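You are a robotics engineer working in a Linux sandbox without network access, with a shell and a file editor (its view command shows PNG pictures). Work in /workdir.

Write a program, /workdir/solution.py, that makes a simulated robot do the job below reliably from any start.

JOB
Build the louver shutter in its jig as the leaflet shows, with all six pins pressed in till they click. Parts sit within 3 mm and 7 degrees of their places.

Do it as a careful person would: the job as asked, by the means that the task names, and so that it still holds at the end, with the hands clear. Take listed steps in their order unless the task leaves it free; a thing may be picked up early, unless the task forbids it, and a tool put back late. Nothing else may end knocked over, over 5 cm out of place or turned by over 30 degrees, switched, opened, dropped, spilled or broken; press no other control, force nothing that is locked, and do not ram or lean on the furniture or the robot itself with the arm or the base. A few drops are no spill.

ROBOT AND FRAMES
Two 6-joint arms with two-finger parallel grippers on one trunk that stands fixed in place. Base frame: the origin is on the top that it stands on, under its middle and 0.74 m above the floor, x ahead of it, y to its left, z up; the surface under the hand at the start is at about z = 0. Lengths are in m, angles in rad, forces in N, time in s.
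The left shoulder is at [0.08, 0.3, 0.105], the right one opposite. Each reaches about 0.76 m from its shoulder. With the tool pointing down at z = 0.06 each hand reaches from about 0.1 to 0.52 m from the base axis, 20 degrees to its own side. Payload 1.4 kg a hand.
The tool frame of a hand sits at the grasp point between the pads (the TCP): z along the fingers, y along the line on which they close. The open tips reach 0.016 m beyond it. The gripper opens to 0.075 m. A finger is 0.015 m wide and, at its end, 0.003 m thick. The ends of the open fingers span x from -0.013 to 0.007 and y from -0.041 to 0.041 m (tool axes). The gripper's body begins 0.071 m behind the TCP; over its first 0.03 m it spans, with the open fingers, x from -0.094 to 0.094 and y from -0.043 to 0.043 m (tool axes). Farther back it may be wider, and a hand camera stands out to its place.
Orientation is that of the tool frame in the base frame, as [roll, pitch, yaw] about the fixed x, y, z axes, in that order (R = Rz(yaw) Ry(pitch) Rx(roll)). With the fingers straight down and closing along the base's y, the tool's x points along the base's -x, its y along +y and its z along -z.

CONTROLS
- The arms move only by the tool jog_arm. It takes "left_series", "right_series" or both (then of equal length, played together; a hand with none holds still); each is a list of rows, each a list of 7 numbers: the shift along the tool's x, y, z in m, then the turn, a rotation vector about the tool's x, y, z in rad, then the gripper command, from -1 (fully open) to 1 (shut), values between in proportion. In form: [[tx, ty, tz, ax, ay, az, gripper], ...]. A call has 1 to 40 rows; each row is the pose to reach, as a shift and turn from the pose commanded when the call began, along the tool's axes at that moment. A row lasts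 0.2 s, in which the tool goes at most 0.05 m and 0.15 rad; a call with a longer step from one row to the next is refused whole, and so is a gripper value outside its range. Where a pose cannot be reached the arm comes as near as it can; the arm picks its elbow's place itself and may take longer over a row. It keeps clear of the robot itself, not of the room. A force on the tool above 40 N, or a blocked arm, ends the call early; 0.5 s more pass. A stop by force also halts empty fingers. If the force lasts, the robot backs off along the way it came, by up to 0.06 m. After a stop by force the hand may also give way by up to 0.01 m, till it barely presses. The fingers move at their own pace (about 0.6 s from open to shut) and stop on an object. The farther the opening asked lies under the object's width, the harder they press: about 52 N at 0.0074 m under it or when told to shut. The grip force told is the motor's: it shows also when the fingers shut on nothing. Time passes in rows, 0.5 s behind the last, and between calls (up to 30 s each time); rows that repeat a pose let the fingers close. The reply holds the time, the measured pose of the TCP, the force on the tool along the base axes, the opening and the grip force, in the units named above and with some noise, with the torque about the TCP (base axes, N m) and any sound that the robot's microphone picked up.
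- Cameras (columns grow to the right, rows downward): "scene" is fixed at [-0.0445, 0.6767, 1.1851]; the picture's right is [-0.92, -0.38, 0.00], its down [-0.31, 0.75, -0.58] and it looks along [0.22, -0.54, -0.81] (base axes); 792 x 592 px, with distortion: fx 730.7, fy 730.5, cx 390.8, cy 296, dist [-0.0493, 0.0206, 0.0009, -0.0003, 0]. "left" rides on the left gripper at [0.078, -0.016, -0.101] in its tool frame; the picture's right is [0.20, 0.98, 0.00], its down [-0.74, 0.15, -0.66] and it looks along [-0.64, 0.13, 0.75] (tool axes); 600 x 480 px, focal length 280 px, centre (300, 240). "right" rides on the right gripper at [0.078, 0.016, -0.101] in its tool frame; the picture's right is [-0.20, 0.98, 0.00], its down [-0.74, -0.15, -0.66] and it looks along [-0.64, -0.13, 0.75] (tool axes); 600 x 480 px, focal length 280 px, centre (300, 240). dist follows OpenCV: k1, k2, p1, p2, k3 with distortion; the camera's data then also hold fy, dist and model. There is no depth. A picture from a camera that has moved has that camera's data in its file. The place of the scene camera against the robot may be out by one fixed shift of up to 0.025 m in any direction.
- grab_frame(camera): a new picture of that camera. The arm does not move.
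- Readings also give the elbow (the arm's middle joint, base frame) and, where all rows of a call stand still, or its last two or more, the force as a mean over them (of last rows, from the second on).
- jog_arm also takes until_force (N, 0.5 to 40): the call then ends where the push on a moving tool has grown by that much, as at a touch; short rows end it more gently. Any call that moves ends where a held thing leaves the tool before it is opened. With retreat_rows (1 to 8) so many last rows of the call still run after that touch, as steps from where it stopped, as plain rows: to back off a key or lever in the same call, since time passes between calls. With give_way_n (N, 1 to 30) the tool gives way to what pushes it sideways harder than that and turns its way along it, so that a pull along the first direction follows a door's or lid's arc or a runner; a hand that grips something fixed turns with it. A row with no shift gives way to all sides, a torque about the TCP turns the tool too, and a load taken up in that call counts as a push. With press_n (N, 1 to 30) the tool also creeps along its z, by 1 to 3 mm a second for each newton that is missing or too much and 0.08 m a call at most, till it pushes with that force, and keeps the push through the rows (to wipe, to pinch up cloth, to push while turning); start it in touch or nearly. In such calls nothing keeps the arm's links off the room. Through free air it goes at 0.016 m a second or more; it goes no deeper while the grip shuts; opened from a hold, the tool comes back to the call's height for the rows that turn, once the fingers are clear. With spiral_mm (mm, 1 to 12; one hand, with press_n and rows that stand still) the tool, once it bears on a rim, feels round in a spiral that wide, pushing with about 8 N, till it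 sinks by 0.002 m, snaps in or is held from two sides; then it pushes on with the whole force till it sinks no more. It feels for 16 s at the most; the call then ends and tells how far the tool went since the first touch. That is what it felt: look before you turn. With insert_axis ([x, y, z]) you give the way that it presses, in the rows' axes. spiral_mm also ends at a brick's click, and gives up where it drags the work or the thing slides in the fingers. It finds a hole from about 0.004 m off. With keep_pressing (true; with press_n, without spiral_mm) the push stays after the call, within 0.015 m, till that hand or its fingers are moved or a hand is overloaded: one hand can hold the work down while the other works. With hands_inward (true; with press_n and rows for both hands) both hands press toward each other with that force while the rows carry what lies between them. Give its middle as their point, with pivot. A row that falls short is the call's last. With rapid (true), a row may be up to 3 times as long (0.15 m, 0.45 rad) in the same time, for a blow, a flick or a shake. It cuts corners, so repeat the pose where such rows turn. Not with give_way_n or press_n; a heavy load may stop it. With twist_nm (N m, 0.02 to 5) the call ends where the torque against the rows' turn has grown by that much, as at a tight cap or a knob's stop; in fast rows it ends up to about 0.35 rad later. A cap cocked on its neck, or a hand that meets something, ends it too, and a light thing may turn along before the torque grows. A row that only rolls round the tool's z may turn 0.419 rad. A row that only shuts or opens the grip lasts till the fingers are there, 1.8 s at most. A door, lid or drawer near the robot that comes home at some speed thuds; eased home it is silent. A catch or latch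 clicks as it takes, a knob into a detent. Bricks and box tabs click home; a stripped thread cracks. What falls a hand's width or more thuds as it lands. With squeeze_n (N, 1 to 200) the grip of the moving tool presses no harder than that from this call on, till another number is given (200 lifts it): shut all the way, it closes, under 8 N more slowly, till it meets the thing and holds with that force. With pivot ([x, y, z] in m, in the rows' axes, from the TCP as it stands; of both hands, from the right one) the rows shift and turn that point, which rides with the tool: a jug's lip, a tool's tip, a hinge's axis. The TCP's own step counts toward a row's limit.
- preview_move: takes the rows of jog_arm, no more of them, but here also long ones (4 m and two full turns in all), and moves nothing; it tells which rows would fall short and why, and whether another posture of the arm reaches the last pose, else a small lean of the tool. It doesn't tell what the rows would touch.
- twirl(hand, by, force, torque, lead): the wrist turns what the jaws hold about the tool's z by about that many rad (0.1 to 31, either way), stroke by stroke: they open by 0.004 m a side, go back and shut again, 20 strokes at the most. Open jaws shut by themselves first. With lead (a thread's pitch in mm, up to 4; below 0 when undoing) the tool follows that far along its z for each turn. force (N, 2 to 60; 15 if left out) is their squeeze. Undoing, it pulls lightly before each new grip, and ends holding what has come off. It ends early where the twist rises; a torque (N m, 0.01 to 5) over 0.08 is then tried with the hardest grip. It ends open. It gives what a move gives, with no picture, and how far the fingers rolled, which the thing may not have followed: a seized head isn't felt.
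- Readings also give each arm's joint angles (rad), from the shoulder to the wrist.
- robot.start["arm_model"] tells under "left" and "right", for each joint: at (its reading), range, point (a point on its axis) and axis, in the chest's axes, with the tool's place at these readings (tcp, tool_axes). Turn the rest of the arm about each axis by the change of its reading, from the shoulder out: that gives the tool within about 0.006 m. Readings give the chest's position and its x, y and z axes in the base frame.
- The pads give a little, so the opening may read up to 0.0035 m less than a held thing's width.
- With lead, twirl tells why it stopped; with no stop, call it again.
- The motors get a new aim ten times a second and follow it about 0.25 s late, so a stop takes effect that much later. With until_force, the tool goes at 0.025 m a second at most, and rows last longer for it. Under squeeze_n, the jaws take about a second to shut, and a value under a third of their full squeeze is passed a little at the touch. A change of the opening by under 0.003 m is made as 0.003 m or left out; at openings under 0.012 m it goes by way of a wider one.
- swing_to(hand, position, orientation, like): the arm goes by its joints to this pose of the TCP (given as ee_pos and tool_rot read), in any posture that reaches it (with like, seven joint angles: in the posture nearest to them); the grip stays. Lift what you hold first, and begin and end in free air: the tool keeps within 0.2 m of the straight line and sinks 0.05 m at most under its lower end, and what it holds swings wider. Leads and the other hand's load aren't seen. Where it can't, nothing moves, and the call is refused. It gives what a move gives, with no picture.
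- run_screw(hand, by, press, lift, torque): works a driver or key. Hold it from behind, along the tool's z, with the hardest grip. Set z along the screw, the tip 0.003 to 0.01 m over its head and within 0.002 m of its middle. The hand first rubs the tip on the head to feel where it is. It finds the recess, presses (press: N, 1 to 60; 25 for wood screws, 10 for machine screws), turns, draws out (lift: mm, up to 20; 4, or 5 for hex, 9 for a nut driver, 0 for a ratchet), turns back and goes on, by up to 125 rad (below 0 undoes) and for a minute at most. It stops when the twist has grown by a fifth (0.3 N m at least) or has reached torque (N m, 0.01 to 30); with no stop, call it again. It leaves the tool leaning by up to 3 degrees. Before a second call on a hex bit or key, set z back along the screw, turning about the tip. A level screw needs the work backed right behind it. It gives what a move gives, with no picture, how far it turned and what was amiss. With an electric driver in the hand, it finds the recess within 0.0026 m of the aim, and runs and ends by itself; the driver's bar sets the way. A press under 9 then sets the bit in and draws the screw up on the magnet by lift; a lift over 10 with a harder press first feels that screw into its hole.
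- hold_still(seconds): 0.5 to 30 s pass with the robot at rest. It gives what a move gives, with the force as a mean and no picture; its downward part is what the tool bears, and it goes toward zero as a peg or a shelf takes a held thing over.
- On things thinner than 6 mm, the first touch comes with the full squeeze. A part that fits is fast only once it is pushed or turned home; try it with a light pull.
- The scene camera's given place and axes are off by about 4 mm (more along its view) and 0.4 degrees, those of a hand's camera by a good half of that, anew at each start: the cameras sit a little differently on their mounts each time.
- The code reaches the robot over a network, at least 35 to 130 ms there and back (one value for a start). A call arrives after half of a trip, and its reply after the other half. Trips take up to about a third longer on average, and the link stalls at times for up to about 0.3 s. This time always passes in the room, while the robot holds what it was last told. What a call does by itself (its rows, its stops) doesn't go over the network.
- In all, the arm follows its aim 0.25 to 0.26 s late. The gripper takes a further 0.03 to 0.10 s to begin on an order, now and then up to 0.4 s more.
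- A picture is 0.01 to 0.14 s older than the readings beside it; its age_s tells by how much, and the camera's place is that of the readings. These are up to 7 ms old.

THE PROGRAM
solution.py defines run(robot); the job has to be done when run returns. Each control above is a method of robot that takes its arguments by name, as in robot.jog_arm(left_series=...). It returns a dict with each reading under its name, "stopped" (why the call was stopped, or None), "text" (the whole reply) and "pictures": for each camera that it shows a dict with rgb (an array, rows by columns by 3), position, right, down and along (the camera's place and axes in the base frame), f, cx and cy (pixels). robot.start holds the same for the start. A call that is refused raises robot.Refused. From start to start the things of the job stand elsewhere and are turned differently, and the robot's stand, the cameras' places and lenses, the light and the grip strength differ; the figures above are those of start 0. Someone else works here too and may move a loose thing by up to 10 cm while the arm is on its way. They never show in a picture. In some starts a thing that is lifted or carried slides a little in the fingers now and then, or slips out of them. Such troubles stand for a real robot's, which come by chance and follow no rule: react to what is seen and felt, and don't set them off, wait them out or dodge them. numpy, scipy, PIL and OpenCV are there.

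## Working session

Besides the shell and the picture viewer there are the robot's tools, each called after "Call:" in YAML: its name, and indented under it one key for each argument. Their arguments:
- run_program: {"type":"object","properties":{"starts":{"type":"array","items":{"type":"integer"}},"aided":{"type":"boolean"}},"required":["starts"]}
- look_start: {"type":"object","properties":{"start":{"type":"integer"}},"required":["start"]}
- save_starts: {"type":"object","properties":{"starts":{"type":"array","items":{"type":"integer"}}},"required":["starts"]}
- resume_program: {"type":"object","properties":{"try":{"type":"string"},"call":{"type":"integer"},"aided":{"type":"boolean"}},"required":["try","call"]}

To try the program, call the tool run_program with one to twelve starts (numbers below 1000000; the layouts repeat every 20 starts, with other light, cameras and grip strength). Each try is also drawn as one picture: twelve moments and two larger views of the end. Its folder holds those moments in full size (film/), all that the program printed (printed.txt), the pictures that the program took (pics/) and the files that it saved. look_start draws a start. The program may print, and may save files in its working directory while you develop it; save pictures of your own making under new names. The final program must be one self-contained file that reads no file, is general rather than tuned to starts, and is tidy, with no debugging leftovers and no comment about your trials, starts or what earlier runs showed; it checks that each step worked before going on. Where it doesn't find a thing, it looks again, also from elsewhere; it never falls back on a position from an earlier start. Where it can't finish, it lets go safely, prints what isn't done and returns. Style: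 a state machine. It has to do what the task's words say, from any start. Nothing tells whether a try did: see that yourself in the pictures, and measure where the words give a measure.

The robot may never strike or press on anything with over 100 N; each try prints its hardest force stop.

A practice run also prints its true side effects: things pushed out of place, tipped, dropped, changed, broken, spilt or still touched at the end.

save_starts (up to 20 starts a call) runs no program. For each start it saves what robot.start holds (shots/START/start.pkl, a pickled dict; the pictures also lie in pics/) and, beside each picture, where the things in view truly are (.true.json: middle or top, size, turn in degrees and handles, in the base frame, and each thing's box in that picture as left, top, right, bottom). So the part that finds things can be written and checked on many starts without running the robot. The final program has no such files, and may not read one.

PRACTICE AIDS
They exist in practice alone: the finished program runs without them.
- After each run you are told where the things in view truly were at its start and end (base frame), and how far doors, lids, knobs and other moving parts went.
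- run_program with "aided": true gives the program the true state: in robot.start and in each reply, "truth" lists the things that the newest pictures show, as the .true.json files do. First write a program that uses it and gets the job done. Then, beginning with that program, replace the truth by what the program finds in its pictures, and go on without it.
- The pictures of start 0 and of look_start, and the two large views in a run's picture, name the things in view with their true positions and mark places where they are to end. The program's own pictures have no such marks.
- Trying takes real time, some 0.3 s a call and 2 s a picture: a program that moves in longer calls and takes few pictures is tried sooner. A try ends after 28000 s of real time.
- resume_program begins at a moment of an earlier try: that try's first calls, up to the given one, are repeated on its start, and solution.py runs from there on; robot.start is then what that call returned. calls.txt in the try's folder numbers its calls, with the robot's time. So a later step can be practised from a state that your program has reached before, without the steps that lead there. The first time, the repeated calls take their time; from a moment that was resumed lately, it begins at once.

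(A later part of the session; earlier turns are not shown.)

```bash
cd /workdir; cat src/c_vision.py
```

```text
# ---------------------------------------------------------------- pictures

class View:
    """A picture with the pose of its camera and the mask of what the own hand hides."""

    def __init__(self, picture, camera, hidden=None):
        self.rgb = picture["rgb"].astype(np.float32)
        self.focal, self.centre = picture["f"], np.array([picture["cx"], picture["cy"]])
        self.size = np.array(self.rgb.shape[1::-1])
        self.camera, self.oriented = camera, False
        self.hidden = np.zeros(self.rgb.shape[:2], bool) if hidden is None else hidden

    @property
    def eye(self):
        return self.camera[:3, 3]

    def project(self, points):
        q = (np.asarray(points) - self.eye) @ self.camera[:3, :3]
        return q[..., :2] / np.maximum(q[..., 2:], 1e-3) * self.focal + self.centre

    def rays(self, pixels):
        q = (np.asarray(pixels) - self.centre) / self.focal
        return unit(np.concatenate([q, np.ones_like(q[..., :1])], -1) @ self.camera[:3, :3].T)

    def on_level(self, pixels, height):
        rays = self.rays(pixels)
        return self.eye + rays * (height - self.eye[2]) / np.minimum(rays[..., 2:], -1e-3)

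    def shows(self, pixels, border=4):
        inside = np.all((pixels >= border) & (pixels < self.size - 1 - border), axis=-1)
        cells = np.clip(pixels + 0.5, 0, self.size - 1).astype(int)
        return inside & ~self.hidden[cells[..., 1], cells[..., 0]]

    def sample(self, image, pixels):
        grid = np.asarray(pixels, np.float32)
        return cv2.remap(image, grid[..., 0], grid[..., 1], cv2.INTER_LINEAR, borderMode=cv2.BORDER_REPLICATE)

    def motion_of(self, points, normals, pivot):
        """Pixels that points travel along picture normals for a shift, and a turn about pivot."""
        q = (points - self.eye) @ self.camera[:3, :3]
        slope = np.c_[normals, -np.sum(normals * q[:, :2], 1) / q[:, 2]] * self.focal / q[:, 2:]
        slope = slope @ self.camera[:3, :3].T
        return np.c_[slope, np.cross(points - pivot, slope)]


def crossing(low, high, rate):
    a, b = low[:, None] * rate, high[:, None] * rate
    return np.minimum(a, b).max(0), np.maximum(a, b).min(0)


def cast(eye, rays, bodies):
    """Range and material of what each ray meets first; the table is behind everything."""
    reach = np.where(rays[:, 2] < -1e-3, -eye[2] / np.minimum(rays[:, 2], -1e-3), 9.0)
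    material = np.full(len(rays), GREY)
    for body in bodies:
        origin = (eye - body.pose[:3, 3]) @ body.pose[:3, :3]
        local = rays @ body.pose[:3, :3]
        rate = (1 / np.where(np.abs(local) < 1e-9, 1e-9, local)).T
        boxes = body.shape.boxes - origin
        enter, leave = crossing(boxes.min((0, 1)), boxes.max((0, 1)), rate)
        near = np.flatnonzero((enter < leave) & (leave > 0) & (enter < reach))
        rate = rate[:, near]
        for low, high in boxes if len(near) else ():
            enter, leave = crossing(low, high, rate)
            hit = (enter < leave) & (enter > 0) & (enter < reach[near])
            reach[near[hit]], material[near[hit]] = enter[hit], body.shape.material
    return reach, material


class Outline:
    """Edge points that a view should show: where, which way is across, and what changes there.

    bluer and brighter tell the sign of the change along the normal (0: not known); where either
    is set, any change will do. The few points on a plank's ends are worth more than the rest."""

    def __init__(self, view, points, directions, inward):
        self.points, self.pixels = points, view.project(points)
        along = unit(view.project(points + 1e-4 * directions) - self.pixels)
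        self.normals = np.c_[-along[:, 1], along[:, 0]]
        side = np.sum((view.project(points + 1e-4 * inward) - self.pixels) * self.normals, 1)
        self.normals[side > 0] *= -1
        self.bluer, self.brighter = np.zeros(len(points)), -np.ones(len(points))
        self.either, self.worth = np.zeros(len(points), bool), np.ones(len(points))

    def keep(self, chosen):
        for name, value in vars(self).items():
            setattr(self, name, value[chosen])
        return self


def outline_of(view, bodies, scene):
    """The edges of the bodies that the scene and the hand leave in sight."""
    rows = np.concatenate([np.concatenate([apply(b.pose, b.shape.edges[:, :1]), b.shape.edges[:, 1:4] @ b.pose[:3, :3].T,
                                           b.shape.edges[:, 4:]], 1) for b in bodies])
    own, rounding = np.repeat([(b.shape.material, b.shape.rounding) for b in bodies], [len(b.shape.edges) for b in bodies], 0).T
    points, directions, first, second, extras = rows.transpose(1, 0, 2)
    sight = unit(view.eye - points)
    facing = np.c_[np.sum(first * sight, 1), np.sum(second * sight, 1)]
    pixels = view.project(points)
    spacing = np.linalg.norm(view.project(points + extras[:, 2:] * directions) - pixels, axis=1)
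    stride = np.ceil(np.where(extras[:, 2] < 2 * MM, 1.5, 4) / np.maximum(spacing, 0.1))
    chosen = np.flatnonzero((facing.max(1) > np.where(own == CREAM, 0.03, 0.1)) & view.shows(pixels) & (extras[:, 1] % stride == 0) & (spacing > 0.7))
    points, directions, first, second, extras, facing, own = (
        a[chosen] for a in (points, directions, first, second, extras, facing, own))
    crease = facing.min(1) > 0
    swap = np.where(crease, second[:, 2] > first[:, 2], facing[:, 1] > facing[:, 0]) & (extras[:, 0] == 0)
    face, other = np.where(swap[:, None], second, first), np.where(swap[:, None], first, second)
    across = unit(np.cross(directions, sight[chosen]))
    bulge = np.where(crease[:, None], unit(first + second), across * np.sign(np.sum(across * (first + second), 1, keepdims=True)))
    points = points + (rounding[chosen] * (extras[:, 0] == 0))[:, None] * (bulge - first - second)
    line = Outline(view, points, directions, -other)
    probes = np.concatenate([line.pixels + step * line.normals for step in (0, -2, 2)])
    reach, material = (a.reshape(3, -1) for a in cast(view.eye, view.rays(probes), scene))
    distance = np.linalg.norm(points - view.eye, axis=1)
    clear = (reach[0] > distance - 2.5 * MM) & ((material[1] == own) | (reach[1] > distance + 3 * MM))
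    clear &= (reach[2] > distance - 10 * MM) | (material[2] == own)
    line.bluer = np.where(crease | (extras[:, 0] > 0), 0, np.sign(material[2] - own))
    lit = face[:, 2] - np.where(crease, other[:, 2], 0) > 0.3
    pale = (own == CREAM) & (material[2] == GREY)
    line.bluer[pale] = 0
    line.brighter = np.where((line.bluer == 0) | (own == CREAM), -1.0, 0.0)
    if bodies[0].aloft:
        line.either = (~crease | (np.abs(directions @ bodies[0].pose[:3, 0]) < 0.5)) & ((material[2] == own) | (material[2] == GREY) | (reach[2] > 0.35) | crease)
        lit &= face[:, 2] > 0.85
    if not bodies[0].fixed:
        line.worth[np.abs(directions @ bodies[0].pose[:3, 0]) < 0.5] = 3 if bodies[0].shape is SLAT else 1.5
    covered = (extras[:, 0] > 0) & (material[2] == CREAM) & (own != CREAM)
    covered |= clearance(points + 2 * MM * (face - other), [body for body in scene if body.kind == "strip"]) < 0
    return line.keep(clear & ~covered & ((line.bluer != 0) | lit | (pale & ~crease) | line.either))


def silhouette_of(view, body, scene):
    """The outer contour of a turned part, as far as it is in sight."""
    hulls = [apply(body.pose, hull) for hull in body.shape.hulls]
    flat = [view.project(hull).astype(np.float32) for hull in hulls]
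    orders = [cv2.convexHull(pixels, returnPoints=False)[:, 0] for pixels in flat]
    rows = []
    for k, (hull, pixels, order) in enumerate(zip(hulls, flat, orders)):
        loop, other = np.r_[order, order[0]], flat[1 - k][orders[1 - k]]
        run = np.r_[0, np.cumsum(np.linalg.norm(np.diff(pixels[loop], axis=0), axis=1))]
        stops = np.linspace(0, run[-1], int(np.clip(run[-1] / 2, 12, 60)), endpoint=False)
        here, ahead, behind = (np.transpose([np.interp(stops + step, run, c, period=run[-1]) for c in hull[loop].T]) for step in (0, 1, -1))
        outside = [cv2.pointPolygonTest(other, tuple(pixel), True) < -1 for pixel in view.project(here)]
        rows.append(np.stack([here, unit(ahead - behind), unit(hull.mean(0) - here)], 1)[outside])
    line = Outline(view, *np.concatenate(rows).transpose(1, 0, 2))
    probes = np.concatenate([line.pixels, line.pixels + 2 * line.normals])
    reach, material = (a.reshape(2, -1) for a in cast(view.eye, view.rays(probes), scene))
    line.bluer = np.sign(material[1] - CREAM)
    line.either[:] = body.aloft
    return line.keep(view.shows(line.pixels) & (reach[0] > np.linalg.norm(line.points - view.eye, axis=1) - 3 * MM))


def edge_peaks(view, line, reach):
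    """Strength and exact place of every fitting edge within reach across each outline point."""
    steps = np.arange(-reach - 2, reach + 3)
    across = line.pixels[:, None] + steps[:, None] * line.normals[:, None]
    along = np.c_[line.normals[:, 1], -line.normals[:, 0]][:, None]
    colour = sum(view.sample(view.rgb, across + s * along) for s in (-1.2, 0, 1.2)) / 3
    change = colour[:, 2:] - colour[:, :-2]
    size = np.linalg.norm(change, axis=2)
    tone = np.log(colour + 8)
    tone = tone[:, 2:] - tone[:, :-2]
    blue, bright = tone[..., 2] - tone[..., 0], tone.mean(2)
    fits = np.maximum(1.5 * blue * line.bluer[:, None], bright * line.brighter[:, None])
    fits[line.either] = np.maximum(1.5 * np.abs(blue), np.abs(bright))[line.either] - 0.01
    before, here, after = size[:, :-2], size[:, 1:-1], size[:, 2:]
    fits = np.maximum(fits[:, 1:-1] - 0.025, 0)
    strength = fits / (fits + 0.08) * (here >= before) * (here > after) * view.shows(across[:, 2:-2], 1)
    return strength, steps[2:-2] + 0.5 * (before - after) / np.minimum(before - 2 * here + after, -1e-6)


def best_guess(strength, motion, covariance, start, random):
    """The motion within the covariance that brings most outline points onto edges."""
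    reach = strength.shape[1] // 2
    some = random.permutation(len(strength))[:350]
    root = np.linalg.cholesky(covariance + 1e-14 * np.eye(6))
    slopes = motion[some] @ root
    width = np.sqrt(np.mean(np.sum(slopes ** 2, 1)))
    best = np.linalg.solve(root, start)[None]
    scale = 1.3
    while True:
        blur = max(0.3 * width * scale, 0.9)
        table = maximum_filter1d(strength[some], 1 + 2 * int(blur / 2), axis=1)
        table = np.minimum(gaussian_filter1d(table, blur, axis=1) * 2.5 * blur / (1 + 2 * int(blur / 2)), 1)
        table = np.pad(table, ((0, 0), (1, 1)))
        trials = np.concatenate([best, best[random.integers(len(best), size=2500)] + scale * random.normal(size=(2500, 6))])
        cells = np.clip(np.rint(trials @ slopes.T) + reach + 1, 0, 2 * reach + 2).astype(int)
        score = table[np.arange(len(some)), cells].mean(1) - 0.004 * np.sum(trials ** 2, 1)
        best = trials[np.argsort(-score)[:25]]
        if width * scale < 1.5:
            return root @ best[0]
        scale *= 0.55


def settle_on(strength, offsets, motion, covariance, bias, delta):
    """Robust least squares from a guess; gives the motion, its information and the points' weights."""
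    prior = np.linalg.inv(covariance)
    rows = np.arange(len(strength))
    for width in (2.0, 1.5, 1.0, 0.8, 0.8):
        liking = strength * np.exp(-0.5 * ((offsets - (motion @ delta)[:, None]) / (1.5 * width)) ** 2)
        chosen = liking.argmax(1)
        found = offsets[rows, chosen]
        weight = strength[rows, chosen] / (1 + ((found - motion @ delta) / width) ** 2) ** 2
        information = motion.T @ (motion * weight[:, None])
        delta = np.linalg.solve(information + prior, motion.T @ (weight * found) - prior @ bias)
    return delta, information, weight


class Match:
    """Result of laying an outline on a picture."""

    def __init__(self, motion=None, information=None, weight=np.zeros(0), line=None):
        self.motion = np.eye(4) if motion is None else motion
        self.information = np.zeros((6, 6)) if information is None else information
        self.weight, self.line = weight, line
        self.count = int(np.sum(weight > 0.15))
        self.share = self.count / max(len(weight), 1)
        self.merit = -np.inf if line is None else line.worth @ (np.minimum(weight / 0.25, 2) - 1)


def align(view, trace, covariance, pivot):
    """The rigid motion that brings an outline onto the picture; trace(motion) draws the outline."""
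    random = np.random.default_rng(0)
    total, match = np.zeros(6), Match()
    for stage in range(3):
        line = trace(about(pivot, total))
        if len(line.points) < 6:
            return Match()
        motion = view.motion_of(line.points, line.normals, pivot + total[:3])
        width = np.percentile(np.sqrt(np.sum(motion @ covariance * motion, 1)), 85)
        searching = stage == 0 or stage == 1 and width > 8
        reach = int(np.clip(3 * width / (1 + 3 * stage), 5, 70)) if searching else 4
        strength, offsets = edge_peaks(view, line, reach)
        delta = best_guess(strength, motion, covariance / (1 + 15 * stage), np.zeros(6), random) if searching else np.zeros(6)
        delta, information, weight = settle_on(strength, offsets, motion, covariance, total, delta)
        total = np.r_[total[:3] + delta[:3], turn_of(turn(delta[3:]) @ turn(total[3:]))]
        match = Match(about(pivot, total), information, weight, line)
    return match


def moved(bodies, motion):
    copies = [copy(body) for body in bodies]
    for body in copies:
        body.pose = motion @ body.pose
    return copies


def locate_camera(view, landmarks, others, carried, covariance):
    """Corrects the view's camera by the landmarks; what is carried rides with the camera."""
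    start, eye = view.camera, view.eye.copy()

    def trace(motion):
        view.camera = inverse(motion) @ start
        line = outline_of(view, landmarks, landmarks + others + moved(carried, inverse(motion)))
        line.points = apply(motion, line.points)
        view.camera = start
        return line

    match = align(view, trace, covariance, eye)
    view.camera = inverse(match.motion) @ start
    return match


def locate_body(view, body, others, covariance, pivot=None):
    """Finds a body near its believed pose; the match's motion takes it to where it is."""
    def search(start, covariance):
        def trace(motion):
            shown = moved([body], motion @ start)
            return silhouette_of(view, shown[0], others) if body.shape.hulls else outline_of(view, shown, shown + others)

        match = align(view, trace, covariance, apply(start, body.pose[:3, 3] if pivot is None else pivot))
        match.motion = match.motion @ start
        return match

    length = np.r_[body.pose[:3, 0], 0, 0, 0]
    doubt = np.sqrt(length @ covariance @ length)
    if body.shape.hulls or doubt < 3 * MM:
        return search(np.eye(4), covariance)
    # Long edges look alike all along, so places along a plank's length are tried one by one.
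    lead = covariance @ length / doubt
    covariance = covariance - np.outer(lead, lead) + np.outer(length, length) * (2.5 * MM) ** 2
    steps = np.linspace(-2.2, 2.2, 1 + 2 * int(np.ceil(2.2 * doubt / 0.006)))
    matches = [search(pose(step * doubt * length[:3]), covariance) for step in steps]
    return matches[np.argmax([match.merit - step ** 2 for match, step in zip(matches, steps)])]


def locate_mount(picture, nominal, opening):
    """Pose of a hand's camera in the tool frame, from the outline of the open fingers."""
    view = View(picture, nominal)
    rows = []
    for side in SIDES:
        corners = FINGER_OUTLINE * (1, side, 1) + side * opening / MM / 2 * Y
        core = np.array([0, side * (opening / MM / 2 + 3), -20])
        for a, b in zip(corners, corners[1:]):
            count = max(int(np.linalg.norm(b - a) / 2), 2)
            rows += [(p * MM, unit(b - a), unit(core - p)) for p in np.linspace(a, b, count + 2)[1:-1]]
    points, directions, inward = np.array(rows).transpose(1, 0, 2)

    def trace(motion):
        line = Outline(view, apply(motion, points), directions, inward)
        line.brighter[:] = 1
        return line

    match = align(view, trace, spread(2.5, 0.2), view.eye)
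    return inverse(match.motion) @ nominal, match


def blueness(rgb):
    return np.log((rgb[..., 2] + 8) / (rgb[..., 0] + 8))


def jig_guesses(view, bodies, count=4):
    """The likeliest poses of the jig in the view's frame, by the pattern of its colours from above."""
    cell, half, level = 8 * MM, 100, 25 * MM
    grid = (np.indices((2 * half, 2 * half)).reshape(2, -1).T - half) * cell
    material = cast(30 * Z, unit(np.c_[grid, np.full(len(grid), -30.0)]), bodies)[1]
    plan = np.array([-0.8, -0.1, 0, 0.7], np.float32)[material].reshape(2 * half, -1)
    plan = cv2.GaussianBlur(plan, None, 1.2)
    pixels = np.array(list(product(range(8, view.size[0], 14), range(8, view.size[1], 14))), float)
    ground = view.on_level(pixels, level)[:, :2]
    near = view.shows(pixels) & (np.linalg.norm(ground - view.eye[:2], axis=1) < 0.3)
    seen = blueness(view.sample(cv2.blur(view.rgb, (5, 5)), pixels[None, near])[0])
    seen, ground = unit(seen - seen.mean()), ground[near]
    origins = np.array(list(product(np.arange(0.18, 0.4, 0.01), np.arange(-0.25, 0.25, 0.01))))
    guesses = []
    for yaw in np.arange(-24, 25, 4) * DEG:
        cells = np.rint((ground - origins[:, None]) @ turn(yaw * Z)[:2, :2] / cell).astype(int) + half
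        expected = plan[tuple(np.clip(cells, 0, 2 * half - 1).transpose(2, 0, 1))]
        scores = unit(expected - expected.mean(1, keepdims=True)) @ seen
        guesses += [(scores[k], pose((*origins[k], 0), turn(yaw * Z))) for k in np.argsort(-scores)[:40]]
    distinct = []
    for _, guess in sorted(guesses, key=lambda g: -g[0]):
        if all(np.linalg.norm(gap(guess, other) * (1, 1, 1, 0.2, 0.2, 0.2)) > 0.025 for other in distinct):
            distinct.append(guess)
    return distinct[:count]


def support(places, bodies):
    """Height of the top surface at each of the places."""
    rays = unit(np.c_[places, np.full(len(places), -30.0)])
    return 30 + rays[:, 2] * cast(30 * Z, rays, bodies)[0]


def depths(stack, points, bodies):
    """How far under the top surface the points lie at each of the poses."""
    world = apply_each(stack, points)
    cells, index = np.unique(np.rint(world[..., :2] / 0.003).reshape(-1, 2) @ (1, 1j), return_inverse=True)
    return support(0.003 * np.c_[cells.real, cells.imag], bodies)[index].reshape(world.shape[:2]) - world[..., 2]


def strange_pixels(view, bodies, material):
    """A picture at a third of the size: 1 where a material shows that the bodies don't account for, -1 where another does."""
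    pixels = 3.0 * np.indices(view.size // 3).T
    rays = view.rays(pixels)
    reach, expected = (a.reshape(pixels.shape[:2]) for a in cast(view.eye, rays.reshape(-1, 3), bodies))
    shown = view.shows(pixels) & (reach < 0.36) & (view.eye[2] + reach * rays[..., 2] < 0.05)
    colour = view.sample(cv2.blur(view.rgb, (3, 3)), pixels)
    tint, light = blueness(colour), np.log(colour[..., 1] + 8)
    alike = np.abs(tint - np.median((tint - TINTS[expected])[shown]) - TINTS[material]) < 0.22
    table = shown & (expected == GREY)
    if material == CREAM and table.any():
        alike &= ~table | (light > np.median(light[table]) + 0.12)
    return (np.where(alike, expected != material, -1) * shown).astype(np.float32)


def plank_guesses(view, shape, bodies):
    """For each way that a plank may lie, the pose in which it best covers what is strange in a picture."""
    strange, points = strange_pixels(view, bodies, shape.material), shape.filling
    spots = view.on_level(3.0 * np.argwhere(cv2.erode(strange, np.ones((2, 2))) > 0)[:, ::-1], 0.03)[:, :2]
    guesses = []
    for roll in (0, 90, 45, 135) if len(spots) > 20 else ():
        trials = np.c_[RANDOM.choice(spots, 1500), RANDOM.uniform(0, 2 * np.pi, 1500)]
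        for size in (1, 0.5, 0.25, 0.12, 0):
            stack = poses(trials * (1, 1, 0), turns(Z, trials[:, 2]) @ turn(roll * DEG * X))
            stack[:, 2, 3] = depths(stack, points, bodies).reshape(len(stack), 2, -1).max(2).mean(1)
            inside = apply_each(stack, points * (1, 0.85, 0.85))
            aside = 0.04 * np.cross(Z, stack[:, None, :3, 0])
            on, left, right = (cv2.remap(strange, view.project(inside + k * aside).astype(np.float32) / 3, None, cv2.INTER_LINEAR)
                               for k in (0, 1, -1))
            score = np.mean(np.maximum(on, -0.4) - np.maximum(np.maximum(left, right), 0), 1)
            best = trials[np.argsort(-score)[:20]]
            nudges = size * RANDOM.normal(size=(25, 20, 3, 1)) * np.array([[0.4 * points[-1, 0]], [0.008], [0.12]])
            trials = np.concatenate([best, *(best + (turns(Z, best[:, 2]) @ nudges)[..., 0])])
        guesses += [stack[score.argmax()]] if score.max() > 0.08 else []
    return guesses


def pin_poses(head):
    """The ways a pin can rest with its head near a point: on its side, propped up, on its head's chamfer, or standing."""
    for rise, lower, step in ((0, 0, 15), (25, -0.5, 30), (51, 0.4, 30), (90, 2, 360)):
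        for heading in range(0, 360, step):
            R = turn(heading * DEG * Z) @ turn(-(90 + rise) * DEG * Y)
            yield pose(head - lower * MM * Z - 5 * MM * R[:, 2], R)


def head_of(pin):
    return np.r_[apply(pin.pose, 5 * MM * Z)[:2], apply(pin.pose, PIN.points)[:, 2].min() + 7.5 * MM]


def round_spots(view, bodies, count=12):
    """Where on the things in view something of the size and colour of a pin's head seems to lie."""
    bodies = [body for body in bodies if body.kind != "pin" or body.fitted]
    grid = np.indices((190, 190)).reshape(2, -1).T * 3 * MM - 0.285 + view.eye[:2]
    pixels = view.project(np.c_[grid, np.full(len(grid), 0.02)])
    grid = grid[view.shows(pixels)]
    heads = np.c_[grid, support(grid, bodies) + 7.5 * MM]
    ranges = np.linalg.norm(heads - view.eye, axis=1)
    reach, material = cast(view.eye, unit(heads - view.eye), bodies)
    heads, material = (a[(reach > ranges) & (ranges < 0.34) & (heads[:, 2] < 0.06)] for a in (heads, material))
    sight = unit(heads - view.eye)
    across = unit(np.cross(sight, Z + 0.01 * X))[:, None]
    angles = np.arange(12)[:, None] * np.pi / 6
    ring = across * np.cos(angles) + np.cross(sight[:, None], across) * np.sin(angles)
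    tone = np.log(cv2.GaussianBlur(view.rgb, None, 1.0) + 8)
    inner, outer = (view.project(heads[:, None] + radius * MM * ring) for radius in (4, 10.5))
    change = view.sample(tone, outer) - view.sample(tone, inner)
    bluer = (change[..., 2] - change[..., 0]) * np.sign(material - CREAM)[:, None]
    contrast = np.clip(bluer / 0.25, -0.5, 1) + np.clip(-change[..., 1] / 0.35, -0.5, 1)
    score = np.sort(contrast * view.shows(outer), axis=1)[:, 1:7].mean(1)
    spots = []
    for k in np.argsort(-score)[:1500]:
        if score[k] > 0.35 and len(spots) < count and all(np.linalg.norm(heads[k] - spot) > 11 * MM for spot in spots):
            spots.append(heads[k])
    return spots


class Closeup(View):
    """The surroundings of a spot in a view, at half a millimetre a pixel.

    Its cream is 1 where something pale shows that the bodies don't account for, -1 where not, and 0 where it can't be told."""

    HALF = 60

    def __init__(self, view, spot, bodies):
        distance, ahead = np.linalg.norm(spot - view.eye), unit(spot - view.eye)
        right = unit(np.cross(view.camera[:3, 1], ahead))
        blank = dict(rgb=np.zeros((2 * self.HALF, 2 * self.HALF, 3)), f=distance / (0.5 * MM), cx=self.HALF, cy=self.HALF)
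        super().__init__(blank, pose(view.eye, np.c_[right, np.cross(ahead, right), ahead]))
        rays = self.rays(np.indices(self.size).T)
        pixels = view.project(view.eye + rays)
        self.rgb = cv2.GaussianBlur(view.sample(view.rgb, pixels), None, 0.8)
        reach, expected = (a.reshape(self.size) for a in cast(view.eye, rays.reshape(-1, 3), bodies))
        table, pale, hidden = (cv2.dilate(np.uint8(mask), np.ones((5, 5))) > 0
                               for mask in (expected == GREY, expected == CREAM, ~view.shows(pixels, 1)))
        tint, light = blueness(self.rgb), np.log(self.rgb[..., 1] + 8)
        cream = np.zeros(self.size)
        if np.mean(~hidden) > 0.2:
            cream = (0.3 - np.abs(tint - np.median((tint - TINTS[expected])[~hidden]) - 0.47)) / 0.1
            if np.any(table & ~hidden):
                bare = ~hidden & (table if np.sum(~hidden & (expected == GREY)) < 50 else expected == GREY)
                unlike = np.maximum(light - np.median(light[bare]), 0) / 0.12 + np.maximum(np.median(tint[bare]) - tint, 0) / 0.06
                cream[table] = np.minimum(cream, unlike - 1)[table]
        self.told = np.float32((~hidden & ~pale & (reach > distance - 3 * MM)) * min(0.16 / distance, 1))
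        self.cream = np.float32(np.clip(cream, -1, 1)) * self.told

    def support_for(self, guess, shifts):
        """For each shift of a pin: how much of it shows as cream, less the cream round it, and how much is in sight."""
        mask = np.zeros(self.size, np.uint8)
        for hull in PIN.hulls:
            cv2.fillConvexPoly(mask, cv2.convexHull(np.int32(8 * self.project(apply(guess, hull)))), 1, shift=3)
        cells = np.rint(self.project(guess[:3, 3] + shifts) - self.project(guess[:3, 3])).astype(int).clip(-12, 12) + 12
        inside, rim = (np.float32(a[12:-12, 12:-12] / mask.sum()) for a in (mask, cv2.dilate(mask, np.ones((13, 13))) - mask))
        on, around, told = (cv2.matchTemplate(image, pattern, cv2.TM_CCORR)[cells[:, 1], cells[:, 0]]
                            for image, pattern in ((self.cream, inside), (np.maximum(self.cream, 0), rim), (self.told, inside)))
        return on - around, told


SMALL_SHIFTS = np.array(list(product(np.arange(-4, 4.1, 0.5), np.arange(-4, 4.1, 0.5), [0]))) * MM


def fit_pin(views, head, bodies):
    """How well the views bear out a pin near a spot, and its pose. The last view is the newest and counts most."""
    shifts = SMALL_SHIFTS[clearance(head + SMALL_SHIFTS, [body for body in bodies if body.kind != "pin"], table=False) > 6 * MM]
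    closeups = [Closeup(view, head, bodies) for view in views
                if view is views[-1] or view.shows(view.project(head)) and np.linalg.norm(head - view.eye) < 0.36]
    best = -1.0, None
    for guess in pin_poses(head) if len(shifts) else ():
        cream, told = np.transpose([closeup.support_for(guess, shifts) for closeup in closeups], (1, 0, 2))
        together = np.minimum(cream.sum(0) / (told.sum(0) + 0.2), 0.2 + (cream[-1] + 0.3) / (told[-1] + 0.3))
        score = np.maximum(together, cream[-1] / (told[-1] + 0.2) - 0.15) - 0.08 * (guess[2, 2] < -0.3)
        if score.max() > best[0]:
            best = score.max(), shifted(guess, shifts[score.argmax()])
    return best
```

```bash
cd /workdir; cat src/e_arm.py src/g_skills.py
```

```text
# ---------------------------------------------------------------- the arms

class Trouble(Exception):
    """A step did not work out; the state machine decides what to try next."""


class Missing(Trouble):
    """A part is not where it was taken to be."""

    def __init__(self, part):
        super().__init__(f"a {part.kind} is not where it was")
        self.part = part


def read_pose(reply, side):
    return pose(reply[side + "_ee_pos"], Rotation.from_euler("xyz", reply[side + "_tool_rot"]).as_matrix())


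def camera_pose(picture):
    axes = np.c_[picture["right"], picture["down"], picture["along"]]
    return pose(picture["position"], Rotation.from_matrix(axes).as_matrix())


class Arm:
    """Moves one hand to true poses in the jig's frame, allowing for its joints' errors and friction."""

    STICTION = np.array([4, 7, 7, 14, 13, 11]) * 1e-3       # how far a command may lead a joint that stands still
    SIGNS = np.array(list(product(SIDES, repeat=6)))

    def __init__(self, robot, side, scene):
        start = robot.start
        self.robot, self.side, self.scene = robot, side, scene
        self.aim = read_pose(start, side)                   # the pose last commanded
        self.mount = inverse(self.aim) @ camera_pose(start["pictures"][side])
        self.chain = Chain(start["arm_model"][side], pose(start["chest position"], np.transpose(start["chest axes"])), self.mount[:3, 3])
        self.model = Calibration(self.chain, np.eye(4), self.chain.solve(self.aim)[0])
        self.bias = np.zeros(6)
        self.asked = self.opening = start[side + "_opening"]
        self.reply, self.heard = start, ""
        self.held, self.in_hand, self.grip = None, np.eye(4), None
        self.play = 1.0                                     # how unsure the held part's place in the fingers is
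        self.failures = []                                  # poses at which a pick came to nothing
        self.hand = Body("hand", hand_shape(75), pose(Z))
        scene.append(self.hand)

    @property
    def tool(self):
        return self.model.tool()

    @property
    def others(self):
        return [body for body in self.scene if body not in (self.held, self.hand)]

    @property
    def force(self):
        return np.linalg.norm(self.reply[self.side + "_wrist_force"])

    def reaches(self, T, margin=0.02):
        return self.model.margin(T) > margin

    def take_reading(self, reply, strained=False):
        self.reply, self.opening = reply, reply[self.side + "_opening"]
        self.heard += str(reply.get("heard", ""))
        self.model.follow(self.chain.solve(read_pose(reply, self.side))[0], strained)
        self.carry()

    def carry(self):
        self.hand.pose, self.hand.shape = self.tool, hand_shape(round(self.opening / MM))
        if self.held is not None:
            self.held.pose, self.held.aloft = self.tool @ self.in_hand, True

    def hold(self, body, in_hand):
        self.held, self.in_hand = body, in_hand
        self.carry()

    def jog(self, aims, strained=False, **options):
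        """Sends commanded poses as rows, with more rows in between where a step is too long."""
        grip = float(np.clip(1 - 2 * self.asked / FULL_OPENING, -1, 1))
        steps = []
        for before, aim in zip([self.aim] + aims, aims):
            size = gap(before, aim)
            count = int(max(np.linalg.norm(size[:3]) / 0.045, np.linalg.norm(size[3:]) / 0.14)) + 1
            steps += [between(before, aim, (k + 1) / count) for k in range(count)]
        for first in range(0, len(steps), 40):
            moves = [inverse(self.aim) @ aim for aim in steps[first:first + 40]]
            rows = [[*map(float, move[:3, 3]), *map(float, turn_of(move[:3, :3])), grip] for move in moves]
            reply = self.robot.jog_arm(**{self.side + "_series": rows}, **options)
            self.aim = steps[first + len(rows) - 1]
            self.take_reading(reply, strained)
            if reply["stopped"]:
                self.aim = read_pose(reply, self.side)
                self.take_reading(self.robot.hold_still(seconds=0.8), strained)
            if self.held is not None and self.opening < self.grip.width - 4 * MM:
                part, self.held = self.held, None
                raise Missing(part)
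            if reply["stopped"]:
                return False
            if "out of reach" in reply["text"]:
                self.anchor()
                return first + 40 >= len(steps)
        return True

    def anchor(self):
        """Commands the pose that the tool has, so that it is known again what the rows count from."""
        self.aim = read_pose(self.reply, self.side)
        position, orientation, joints = (self.reply[self.side + name] for name in ("_ee_pos", "_tool_rot", "_joint angles"))
        self.take_reading(self.robot.swing_to(hand=self.side, position=position, orientation=orientation, like=joints))

    def follow(self, path, tremor=(), **options):
        """Takes the joints along a path. A tremor, which hardly moves the tool, frees them from their friction."""
        path = np.array(path) + self.bias
        if len(tremor):
            tool, points, axes = self.chain.forward(path[-1])
            patterns = self.SIGNS * self.STICTION
            quietest = np.linalg.norm(patterns @ np.cross(axes, tool[:3, 3] - points), axis=1).argmin()
            path += np.outer(tremor * (-1) ** np.arange(len(path)), patterns[quietest])
        return self.jog([self.chain.forward(q)[0] for q in path], **options)

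    def line(self, goals, step):
        """The joints' path along straight lines as far as it is in reach, and whether all of it is."""
        steps = [self.tool]
        for goal in goals:
            before = steps[-1]
            size = gap(before, goal)
            count = int(max(np.linalg.norm(size[:3]), 0.1 * np.linalg.norm(size[3:])) / step) + 1
            steps += [between(before, goal, (k + 1) / count) for k in range(count)]
        margin = self.model.margin(np.array(steps))
        reached = np.cumprod(margin[1:] > min(margin[0], 0) - 0.02).sum()
        return [self.model.readings_for(T) for T in steps[1:reached + 1]], reached == len(steps) - 1

    def slide(self, goal, step=0.006):
        """Moves briskly in a straight line toward the goal, as far as the arm reaches."""
        path = self.line([goal], step)[0]
        return bool(path) and self.follow(path)

    def creep(self, *goals, step=0.002, tremor=2.0, **options):
        """Moves slowly and exactly through the goals, with a tremor that dies away at the last."""
        path, whole = self.line(goals, step)
        if not whole:
            raise Trouble("a straight move is out of reach")
        return self.follow(path + path[-1:] * 11, np.r_[np.full(len(path), tremor), np.linspace(tremor, 0, 12)[1:]], **options)

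    def settle(self, goal, tolerance=1.2 * MM, step=0.004):
        """Creeps to a pose in free air until the readings say that it is reached, and learns how the arm droops."""
        for _ in range(4):
            if not self.creep(goal, step=step, tremor=2.4):
                raise Trouble("the arm was stopped")
            miss = gap(self.tool, goal)
            self.bias += 0.3 * np.clip(self.model.readings_for(goal) - self.model.q, -0.006, 0.006)
            if np.linalg.norm(miss[:3]) + 0.04 * np.linalg.norm(miss[3:]) < tolerance:
                return
            self.make_sure_of(goal, 0.007)

    def outer_points(self):
        points = np.concatenate([hand_points(round(max(self.opening, self.asked) / MM)), WRIST])
        if self.held is not None:
            points = np.concatenate([points, apply(self.in_hand, self.held.shape.points)])
        return points

    def way_to(self, goal):
        """A path of the joints through free air: straight, or with the shoulder raised, or bent at random."""
        start, end = self.model.q, self.model.readings_for(goal)
        count = int(max(np.linalg.norm(gap(self.tool, goal)[:3]) / 0.025, np.abs(end - start).max() / 0.1)) + 3
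        points, others = self.outer_points(), self.others
        bends = [-lift * np.eye(6)[1] for lift in np.arange(0, 0.5, 0.05)]
        bends += [RANDOM.normal((0, -0.15, 0, 0, 0, 0), size * np.array([1, 1, 1, 1, 1, 2])) for size in np.linspace(0.1, 0.4, 150)]
        for k, bend in enumerate(bends):
            phase = np.linspace(0, np.pi, count + 1 + int(np.abs(bend).max() / 0.04))
            path = start + np.outer((1 - np.cos(phase)) / 2, end - start) + np.outer(np.minimum(1.6 * np.sin(phase), 1), bend)
            margin = self.chain.margin(path)
            if margin.min() < min(margin[0], margin[-1], 0) - 0.03:
                continue
            steps = np.array([self.model.tool_at(q) for q in path])
            room = clearance(apply_each(steps, points), others).min(1)
            slopes = [room[end] + 0.2 * np.linalg.norm(steps[:, :3, 3] - steps[end, :3, 3], axis=1) for end in (0, -1)]
            if np.all(room > np.minimum(np.minimum(*slopes), 0.025 if k < 60 else 0.014) - 0.002):
                return path[1:]
        raise Trouble("there is no free way")

    def travel(self, goal):
        if not self.reaches(goal, 0):
            raise Trouble("a pose is out of reach")
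        if not self.follow(self.way_to(goal)):
            raise Trouble("the arm was stopped on its way")
        self.make_sure_of(goal, 0.02)

    def make_sure_of(self, goal, tolerance):
        """Where the robot keeps the hand from a pose, that posture is shunned from now on."""
        if np.linalg.norm(gap(self.tool, goal)[:3]) > tolerance:
            self.model.shunned.append(self.model.readings_for(goal))
            raise Trouble("the arm falls short")

    def open_to(self, opening):
        self.asked = opening
        self.jog([self.aim] * 3)

    def let_go(self, opening):
        if self.held is not None:
            self.held.aloft, self.held = False, None
        self.open_to(opening)

    def withdraw(self, distance):
        self.slide(self.tool @ pose(distance * self.grip.away))

    def rise(self, distance):
        self.slide(shifted(self.tool, distance * Z), step=0.005)

    @contextmanager
    def backing_off(self, distance):
        """Whatever goes wrong at close quarters, the hand first leaves the way it came."""
        try:
            yield
        except Trouble:
            self.withdraw(distance)
            raise

    def park(self):
        spot = np.array([-0.02, 0.43 if self.side == "left" else -0.43, 0.14])
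        outward = spot - apply(self.model.base, self.chain.points[0])
        goal = pose(spot, upright(np.arctan2(outward[1], outward[0]), 0.12))
        if np.linalg.norm(gap(self.tool, goal)[:3]) > 0.03:
            self.travel(goal)

    def view_of(self, picture):
        view = View(picture, self.mount)
        view.hidden = hand_mask(view, self.opening)
        view.camera = self.tool @ self.mount
        return view

    def picture(self):
        return self.robot.grab_frame(camera=self.side)["pictures"][self.side]

    def snap(self):
        return self.view_of(self.picture())

    def orient(self, view, landmarks, play, widen=1.0):
        """Corrects the arm's calibration by the landmarks as the view shows them; tells whether it did."""
        rest = [body for body in self.others if body not in landmarks]
        doubt = widen * (2 * self.model.doubt(view.eye) + spread(0.5, 0.15) + play)
        match = locate_camera(view, landmarks, rest, [] if self.held is None else [self.held], doubt)
        good = match.count >= 30 and match.share > 0.55
        if good:
            self.model.learn(self.mount, view.camera, match.information, play)
            self.carry()
        view.camera = self.tool @ self.mount
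        return good

    def look(self, frame=None):
        """Takes a picture and orients the arm by the jig, or by the frame, which has some play in it."""
        view = self.snap()
        landmarks, play = ([body for body in self.scene if body.fixed], 0) if frame is None else ([frame], FRAME_PLAY)
        view.oriented = self.orient(view, landmarks, play) or self.orient(view, landmarks, play, 10)
        return view

    def find_jig(self, picture):
        """Calibrates the camera on the fingers and finds the jig without knowing where it stands."""
        mount, match = locate_mount(picture, self.mount, self.opening)
        if match.share < 0.75:
            return False
        self.mount = mount
        view = self.view_of(picture)
        camera = view.camera = self.chain.forward(self.model.q)[0] @ mount
        shown = [body for body in self.scene if len(body.shape.edges)]
        tried = []
        for guess in jig_guesses(view, shown):
            view.camera = inverse(guess) @ camera
            match = locate_camera(view, shown, [], [], spread(12, 2.5))
            tried.append((match.count * match.share, match, view.camera, guess))
        _, match, camera, guess = max(tried, key=lambda t: t[0])
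        if match.count < 200 or match.share < 0.7:
            return False
        self.model = Calibration(self.chain, pose(-guess[:3, 3]), self.model.q)
        self.model.learn(mount, camera, match.information)
        self.carry()
        return True


# ---------------------------------------------------------------- skills

def plausible(match, body, others, least):
    """Whether a picture bears a match out, and it does not just repeat another part of the same kind."""
    middle, alike = apply(match.motion, body.pose[None, :3, 3]), [other for other in others if other.kind == body.kind]
    return match.count >= 15 and match.share >= least and clearance(middle, alike, table=False)[0] > 1 * MM


def refine(arm, view, body, covariances, pivot=None, least=0.6):
    """Moves a body to where the view shows it and tells whether it did; a wider search has to fit clearly better."""
    others = [other for other in arm.scene if other is not body]
    if body is arm.held and body.shape.hulls:
        view = copy(view)
        view.hidden = np.zeros_like(view.hidden)
    else:
        others.remove(arm.hand)
    best = Match()
    for covariance in covariances:
        match = locate_body(view, body, others, covariance, pivot)
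        if plausible(match, body, others, least) and match.merit > best.merit + 12:
            best = match
        least = max(least, 0.7)
    body.pose = best.motion @ body.pose
    if body is arm.held:
        arm.hold(body, inverse(arm.tool) @ body.pose)
    return best.count > 0


def check_held(arm, view):
    """Measures how the held part lies in the fingers, also if it has slid there."""
    axes, pivot = arm.tool[:3, :3], (arm.held.pose if arm.held.kind == "pin" else arm.tool)[:3, 3]
    sizes = np.array([arm.play * np.array([2, 1.3, 1.5]), (9, 4, 6), (14, 8, 18)])
    if arm.held.kind == "slat" and arm.grip.spot == "sides":
        sizes[:2, 1] = np.minimum(sizes[:2, 1], 0.8)        # seen edge-on, it hardly shows how deep it is held
    near, far, very_far = (spread((along, 0.3, deep), (0.3, tilt, 0.3), axes) for along, deep, tilt in sizes)
    found = refine(arm, view, arm.held, [near, far], pivot, 0.55) or refine(arm, view, arm.held, [very_far], pivot, 0.7)
    arm.play = 0.5 if found else arm.play
    return found


def look_at_frame(arm, frame):
    """A picture by which the frame, with all that is fitted in it, is brought up to date."""
    view, before = arm.look(frame), frame.pose
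    if view.oriented and refine(arm, view, frame, [FRAME_PLAY]):
        for body in arm.scene:
            if body.fitted:
                body.pose = frame.pose @ inverse(before) @ body.pose
    return view


def find_plank(views, part, around):
    """Looks for a plank where it last lay and wherever the first of the views has something unaccounted for."""
    best = -np.inf, part.rest
    for guess in [part.rest] + plank_guesses(views[0], part.shape, around):
        ray = np.r_[unit(guess[:3, 3] - views[0].eye), 0, 0, 0] * 3 * MM
        part.pose, covariance = guess, spread((7, 3, 3), (10, 3, 3), guess[:3, :3]) + np.outer(ray, ray)
        matches = {}
        for view in views + views[::-1]:
            match = matches[view] = locate_body(view, part, around, covariance)
            covariance = np.linalg.inv(np.linalg.inv(covariance) + 0.3 * match.information) + spread(0.8, 0.4)
            found = plausible(match, part, around, 0.72) and match.count >= 40
            part.pose = match.motion @ part.pose
        merit = sum(max(match.merit, -30) for match in matches.values())
        if found and merit > best[0]:
            best = merit, part.pose
    part.pose = best[1]
    return best[0] > -np.inf


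def find_pins(views, heads, around):
    """The pins that the views show near the given spots; each explains its part of the pictures, the clearest first."""
    pins = []
    for (score, found), head in sorted(((fit_pin(views, head, around), head) for head in heads), key=lambda fit: -fit[0][0]):
        if score > 0.3 and any(np.linalg.norm(head - head_of(pin)) < 0.05 for pin in pins):
            score, found = fit_pin(views, head, around + pins)
        if score > 0.3:
            pin = Body("pin", PIN, found)
            pin.doubt, pin.views = 3 * max(0.65 - score, 0), views
            tilt = 2 if found[2, 2] > -0.3 else 7
            match = locate_body(views[-1], pin, around + pins, spread((0.8, 0.8, 0.5), (tilt, tilt, 5)), head)
            if match.share > 0.65 and match.count > 25:
                pin.pose = match.motion @ found
            pins.append(pin)
    return pins


def misfit(part, seat):
    """How far, at its worst, a part is beside its seat and how far it stands proud of it."""
    local, points = inverse(seat) @ part.pose, part.shape.filling
    if part.kind == "pin":
        points = points * Z
    else:
        local = max(local @ HALF_TURNS, key=np.trace)
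    moves = apply(local, points) - points
    return np.abs(moves[:, :2]).max(), moves[:, 2].max()


def squared(in_hand, grip, kind):
    """A part's pose in the hand once the pads have squared it and brought it to the middle."""
    R, middle = in_hand[:3, :3], in_hand[:3, 3]
    if kind == "pin":
        return pose(middle * (1, 0, 1), turn(np.cross(R[:, 2], unit(R[:, 2] * (1, 0, 1)))) @ R)
    face = R @ grip.pose[:3, 1]
    return pose(middle * (1, 0, 1), turn(np.cross(face, Y)) @ R)


def close_on(arm, part, grip):
    """Shuts the fingers and makes sure by their opening that they hold the part."""
    arm.open_to(0)
    excess = arm.opening - grip.width + 1 * MM
    rolled = part.kind == "rail" and part.strayed and abs(abs(excess) - 2 * MM) < 0.8 * MM
    if rolled:
        part.pose = part.pose @ pose(rotation=turn(90 * DEG * X))
    if rolled or abs(excess) > 2.5 * MM:
        arm.let_go(grip.opening)
        raise Trouble(f"the fingers do not have the {part.kind} as planned")
    arm.hold(part, squared(inverse(arm.tool) @ part.pose, grip, part.kind))
    arm.play = 1.3


def sight(arm, part, loose):
    """Looks for a resting part where it is taken to lie, and a little way round."""
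    def doubt(size):
        askew = spread(2, (5, 2, 1), part.pose[:3, :3]) if part.strayed else 0
        return spread((1.5 * size, 1.5 * size, 0.3 + 0.2 * size), 0.01) + spread(0.01, size * np.array([0.6, 0.3, 0.6]), part.pose[:3, :3]) + askew

    view = arm.look()
    if part.kind == "pin":
        around, head = obstacles(arm, part), head_of(part)
        heads = [head] + [spot for spot in round_spots(view, around) if np.linalg.norm(spot - head) < 0.025 * loose]
        found = find_pins(part.views + [view], heads, around)
        if not found:
            raise Missing(part)
        part.pose, part.views = found[0].pose, found[0].views[-4:]
    elif not (refine(arm, view, part, [doubt(loose), doubt(3.5)], least=0.65) or refine(arm, view, part, [doubt(7)], least=0.75)):
        raise Missing(part)
    part.rest = part.pose


def pick_up(arm, part, grip):
    planned, arm.asked, arm.grip = part.pose, grip.opening, grip
    arm.failures.append(grip.on(planned))
    arm.travel(grip.on(part.pose, 0.03))
    sight(arm, part, 1.3)
    change = gap(planned, part.pose)
    if np.linalg.norm(change[:3]) + 0.05 * np.linalg.norm(change[3:]) > 12 * MM or pick_room(arm, part, grip) < 0.5 * MM:
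        raise Trouble(f"the {part.kind} lies otherwise than planned for")
    with arm.backing_off(0.035):
        if part.kind != "rail" and grip.opening - grip.width < 16 * MM:
            arm.settle(grip.on(part.pose, 0.013))
            sight(arm, part, 0.6)
        arm.creep(grip.on(part.pose), step=0.003)
        close_on(arm, part, grip)
    arm.failures.pop()
    arm.withdraw(0.04)
    check_held(arm, arm.look())


def put_down(arm):
    part, tool = arm.held, resting_place(arm)
    arm.travel(shifted(tool, 0.035 * Z))
    arm.look()
    arm.creep(tool, step=0.003)
    arm.let_go(arm.grip.opening)
    part.rest = part.pose
    arm.rise(0.04)


def hand_over(giver, taker, grip, place):
    part = giver.held
    giver.travel(place @ inverse(giver.in_hand))
    check_held(giver, giver.look())
    taker.asked, taker.grip = grip.opening, grip
    taker.travel(grip.on(part.pose, 0.045))

    def spot(view, *sizes):
        ray = unit(part.pose[:3, 3] - view.eye)
        axes = np.linalg.svd(ray[None])[2].T
        return refine(taker, view, part, [spread((min(size, 1.5) if part.kind == "pin" else size, size, size), size / 2.5, axes) for size in sizes])

    with taker.backing_off(0.04):
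        seen = spot(taker.look(), 2, 6)
        taker.settle(grip.on(part.pose, 0.016))
        if not spot(taker.snap(), 1.5, 4) and not seen:
            raise Trouble(f"the {taker.side} camera does not show the {part.kind} in the other hand")
        taker.creep(grip.on(part.pose), step=0.003)
        close_on(taker, part, grip)
    giver.let_go(giver.grip.opening)
    giver.withdraw(0.045)
    taker.jog([taker.aim])


class Fitting:
    """Brings a part to its seat in the frame; offsets are in mm along the seat's axes."""

    def __init__(self, arm, frame, seat, part):
        self.arm, self.frame, self.seat, self.part = arm, frame, seat, part

    @property
    def far(self):
        """Which end of a plank points away from the camera."""
        return -np.sign(self.arm.in_hand[0, 0])

    def goal(self, x, y, z, tilt=0.0):
        return self.frame.pose @ self.seat @ place(x, y, z, turn(-tilt * DEG * Y)) @ inverse(self.arm.in_hand)

    def offset(self, along=0):
        return apply(inverse(self.frame.pose @ self.seat) @ self.arm.tool @ self.arm.in_hand, along * MM * X) / MM

    def height(self, along=0):
        return self.offset(along)[2]

    def check(self):
        view = look_at_frame(self.arm, self.frame)
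        if not view.oriented or not (check_held(self.arm, view) or self.part.kind == "pin"):
            raise Trouble(f"the picture does not show both the frame and the {self.part.kind} in the hand")
        return view

    def approach(self, x, y, near, tilt=0.0):
        self.check()
        self.arm.settle(self.goal(x, y, near, tilt))
        return self.check()

    def push(self, *offsets, step=0.0015, highest=np.inf):
        self.arm.play = 1.3
        free = self.arm.creep(*(self.goal(*offset) for offset in offsets), step=step, strained=True)
        if not free or self.height() > highest:
            raise Trouble(f"the {self.part.kind} does not go in")

    def fit(self):
        """Fits the held part and lets it go, or else draws it out again."""
        hover = KINDS[self.part.kind].hover / MM
        self.arm.travel(self.goal(0, 0, hover))
        try:
            opening = getattr(self, self.part.kind)()
        except Trouble:
            self.arm.slide(self.arm.tool @ pose((hover - self.height()) * MM * self.arm.in_hand[:3, 2]), step=0.004)
            raise
        self.arm.let_go(opening)
        self.part.fitted = True
        self.arm.withdraw(0.035)

    def rail(self):
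        """The near end goes into its pocket first and is drawn against its back; then the far end comes down."""
        far = self.far
        self.approach(3 * far, 0, 36, 4 * far)
        self.push((3 * far, 0, 34, 4 * far), (3 * far, 0, 25, 4 * far), (-4 * far, 0, 25, 4 * far), step=0.001)
        self.push((-3 * far, 0, 18), step=0.001, highest=22)
        self.push((0, 0, 14), (0, 0, -2), step=0.002, highest=3.5)
        return 0.04

    def slat(self):
        """Like the rail. Where the hand has no room to follow, it is let go in its grooves and slides home."""
        short = shortfall(self.arm, self.part, self.frame.pose @ self.seat, self.arm.in_hand, self.arm.grip.width)
        if short is None:
            raise Trouble("the hand has no room at this slat's grooves")
        far, short = self.far, short / MM
        self.approach(1.5 * far, -1, 50, 5 * far)
        for start, depth in ((48, 33), (35, 27)):
            self.push((1.5 * far, -1, start, 5 * far), (1.5 * far, -0.8, depth, 5 * far), (-8 * far, -1, depth, 5 * far))
            if self.offset()[0] * far > -6.3:
                break                                       # the groove's back holds it
        self.push((-7 * far, -1, depth - 10), step=0.001)
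        self.check()
        if max(self.height(-76), self.height(76)) > 29.5:
            raise Trouble("the slat does not enter its grooves")
        if short < 20:
            self.push((0, 0, 20), (0, 0, short), step=0.002, highest=short + 6)
        return 0.012

    def strip(self):
        """It comes down a little outside and slides in against the frame's end rails."""
        out = np.sign(self.seat[:3, 3] @ self.seat[:3, 1])
        self.approach(0, 3 * out, 9)
        self.push((0, 3 * out, 1), (0, -1.5 * out, 0.5), (0, -1.5 * out, -1), step=0.001)
        return 0.04

    def pin(self):
        """Its point goes into the strip's hole first and draws that over the frame's."""
        view, seat = self.approach(0, 0, 20), self.frame.pose @ self.seat
        strip = min((body for body in self.arm.scene if body.kind == "strip"), key=lambda body: np.linalg.norm(gap(seat, body.pose)[:3]))
        refine(self.arm, view, strip, [spread((size, size, 0.2), (0.1, 0.1, 0.3 * size)) for size in (0.7, 3)])
        holes = apply(inverse(seat) @ strip.pose, np.outer((-170, 0, 170), X) * MM)[:, :2] / MM
        x, y = min(holes, key=np.linalg.norm)
        self.push((x, y, 18), (x, y, 10.5), (0, 0, 10), (0, 0, 6.5), highest=10)
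        self.click()
        return 0.022

    def click(self):
        """Pushes harder step by step till the pin clicks, and eases off again."""
        for depth in range(1, -15, -3):
            if not self.arm.creep(self.goal(0, 0, depth), step=0.0015, strained=True) or "snap" in self.arm.heard or self.arm.force > 33:
                break
        self.arm.slide(self.goal(0, 0, self.height() + 1))

    def press(self, proud):
        """Pushes a part that stands proud home with the shut fingertips."""
        self.arm.asked = 0
        self.arm.travel(self.goal(0, 0, proud + 25))
        look_at_frame(self.arm, self.frame)
        self.arm.settle(self.goal(0, 0, proud + 4))
        if self.part.kind == "pin":
            self.click()
        else:
            self.arm.creep(self.goal(0, 0, -2), step=0.0015, strained=True)
        self.arm.slide(self.goal(0, 0, proud + 25))
```

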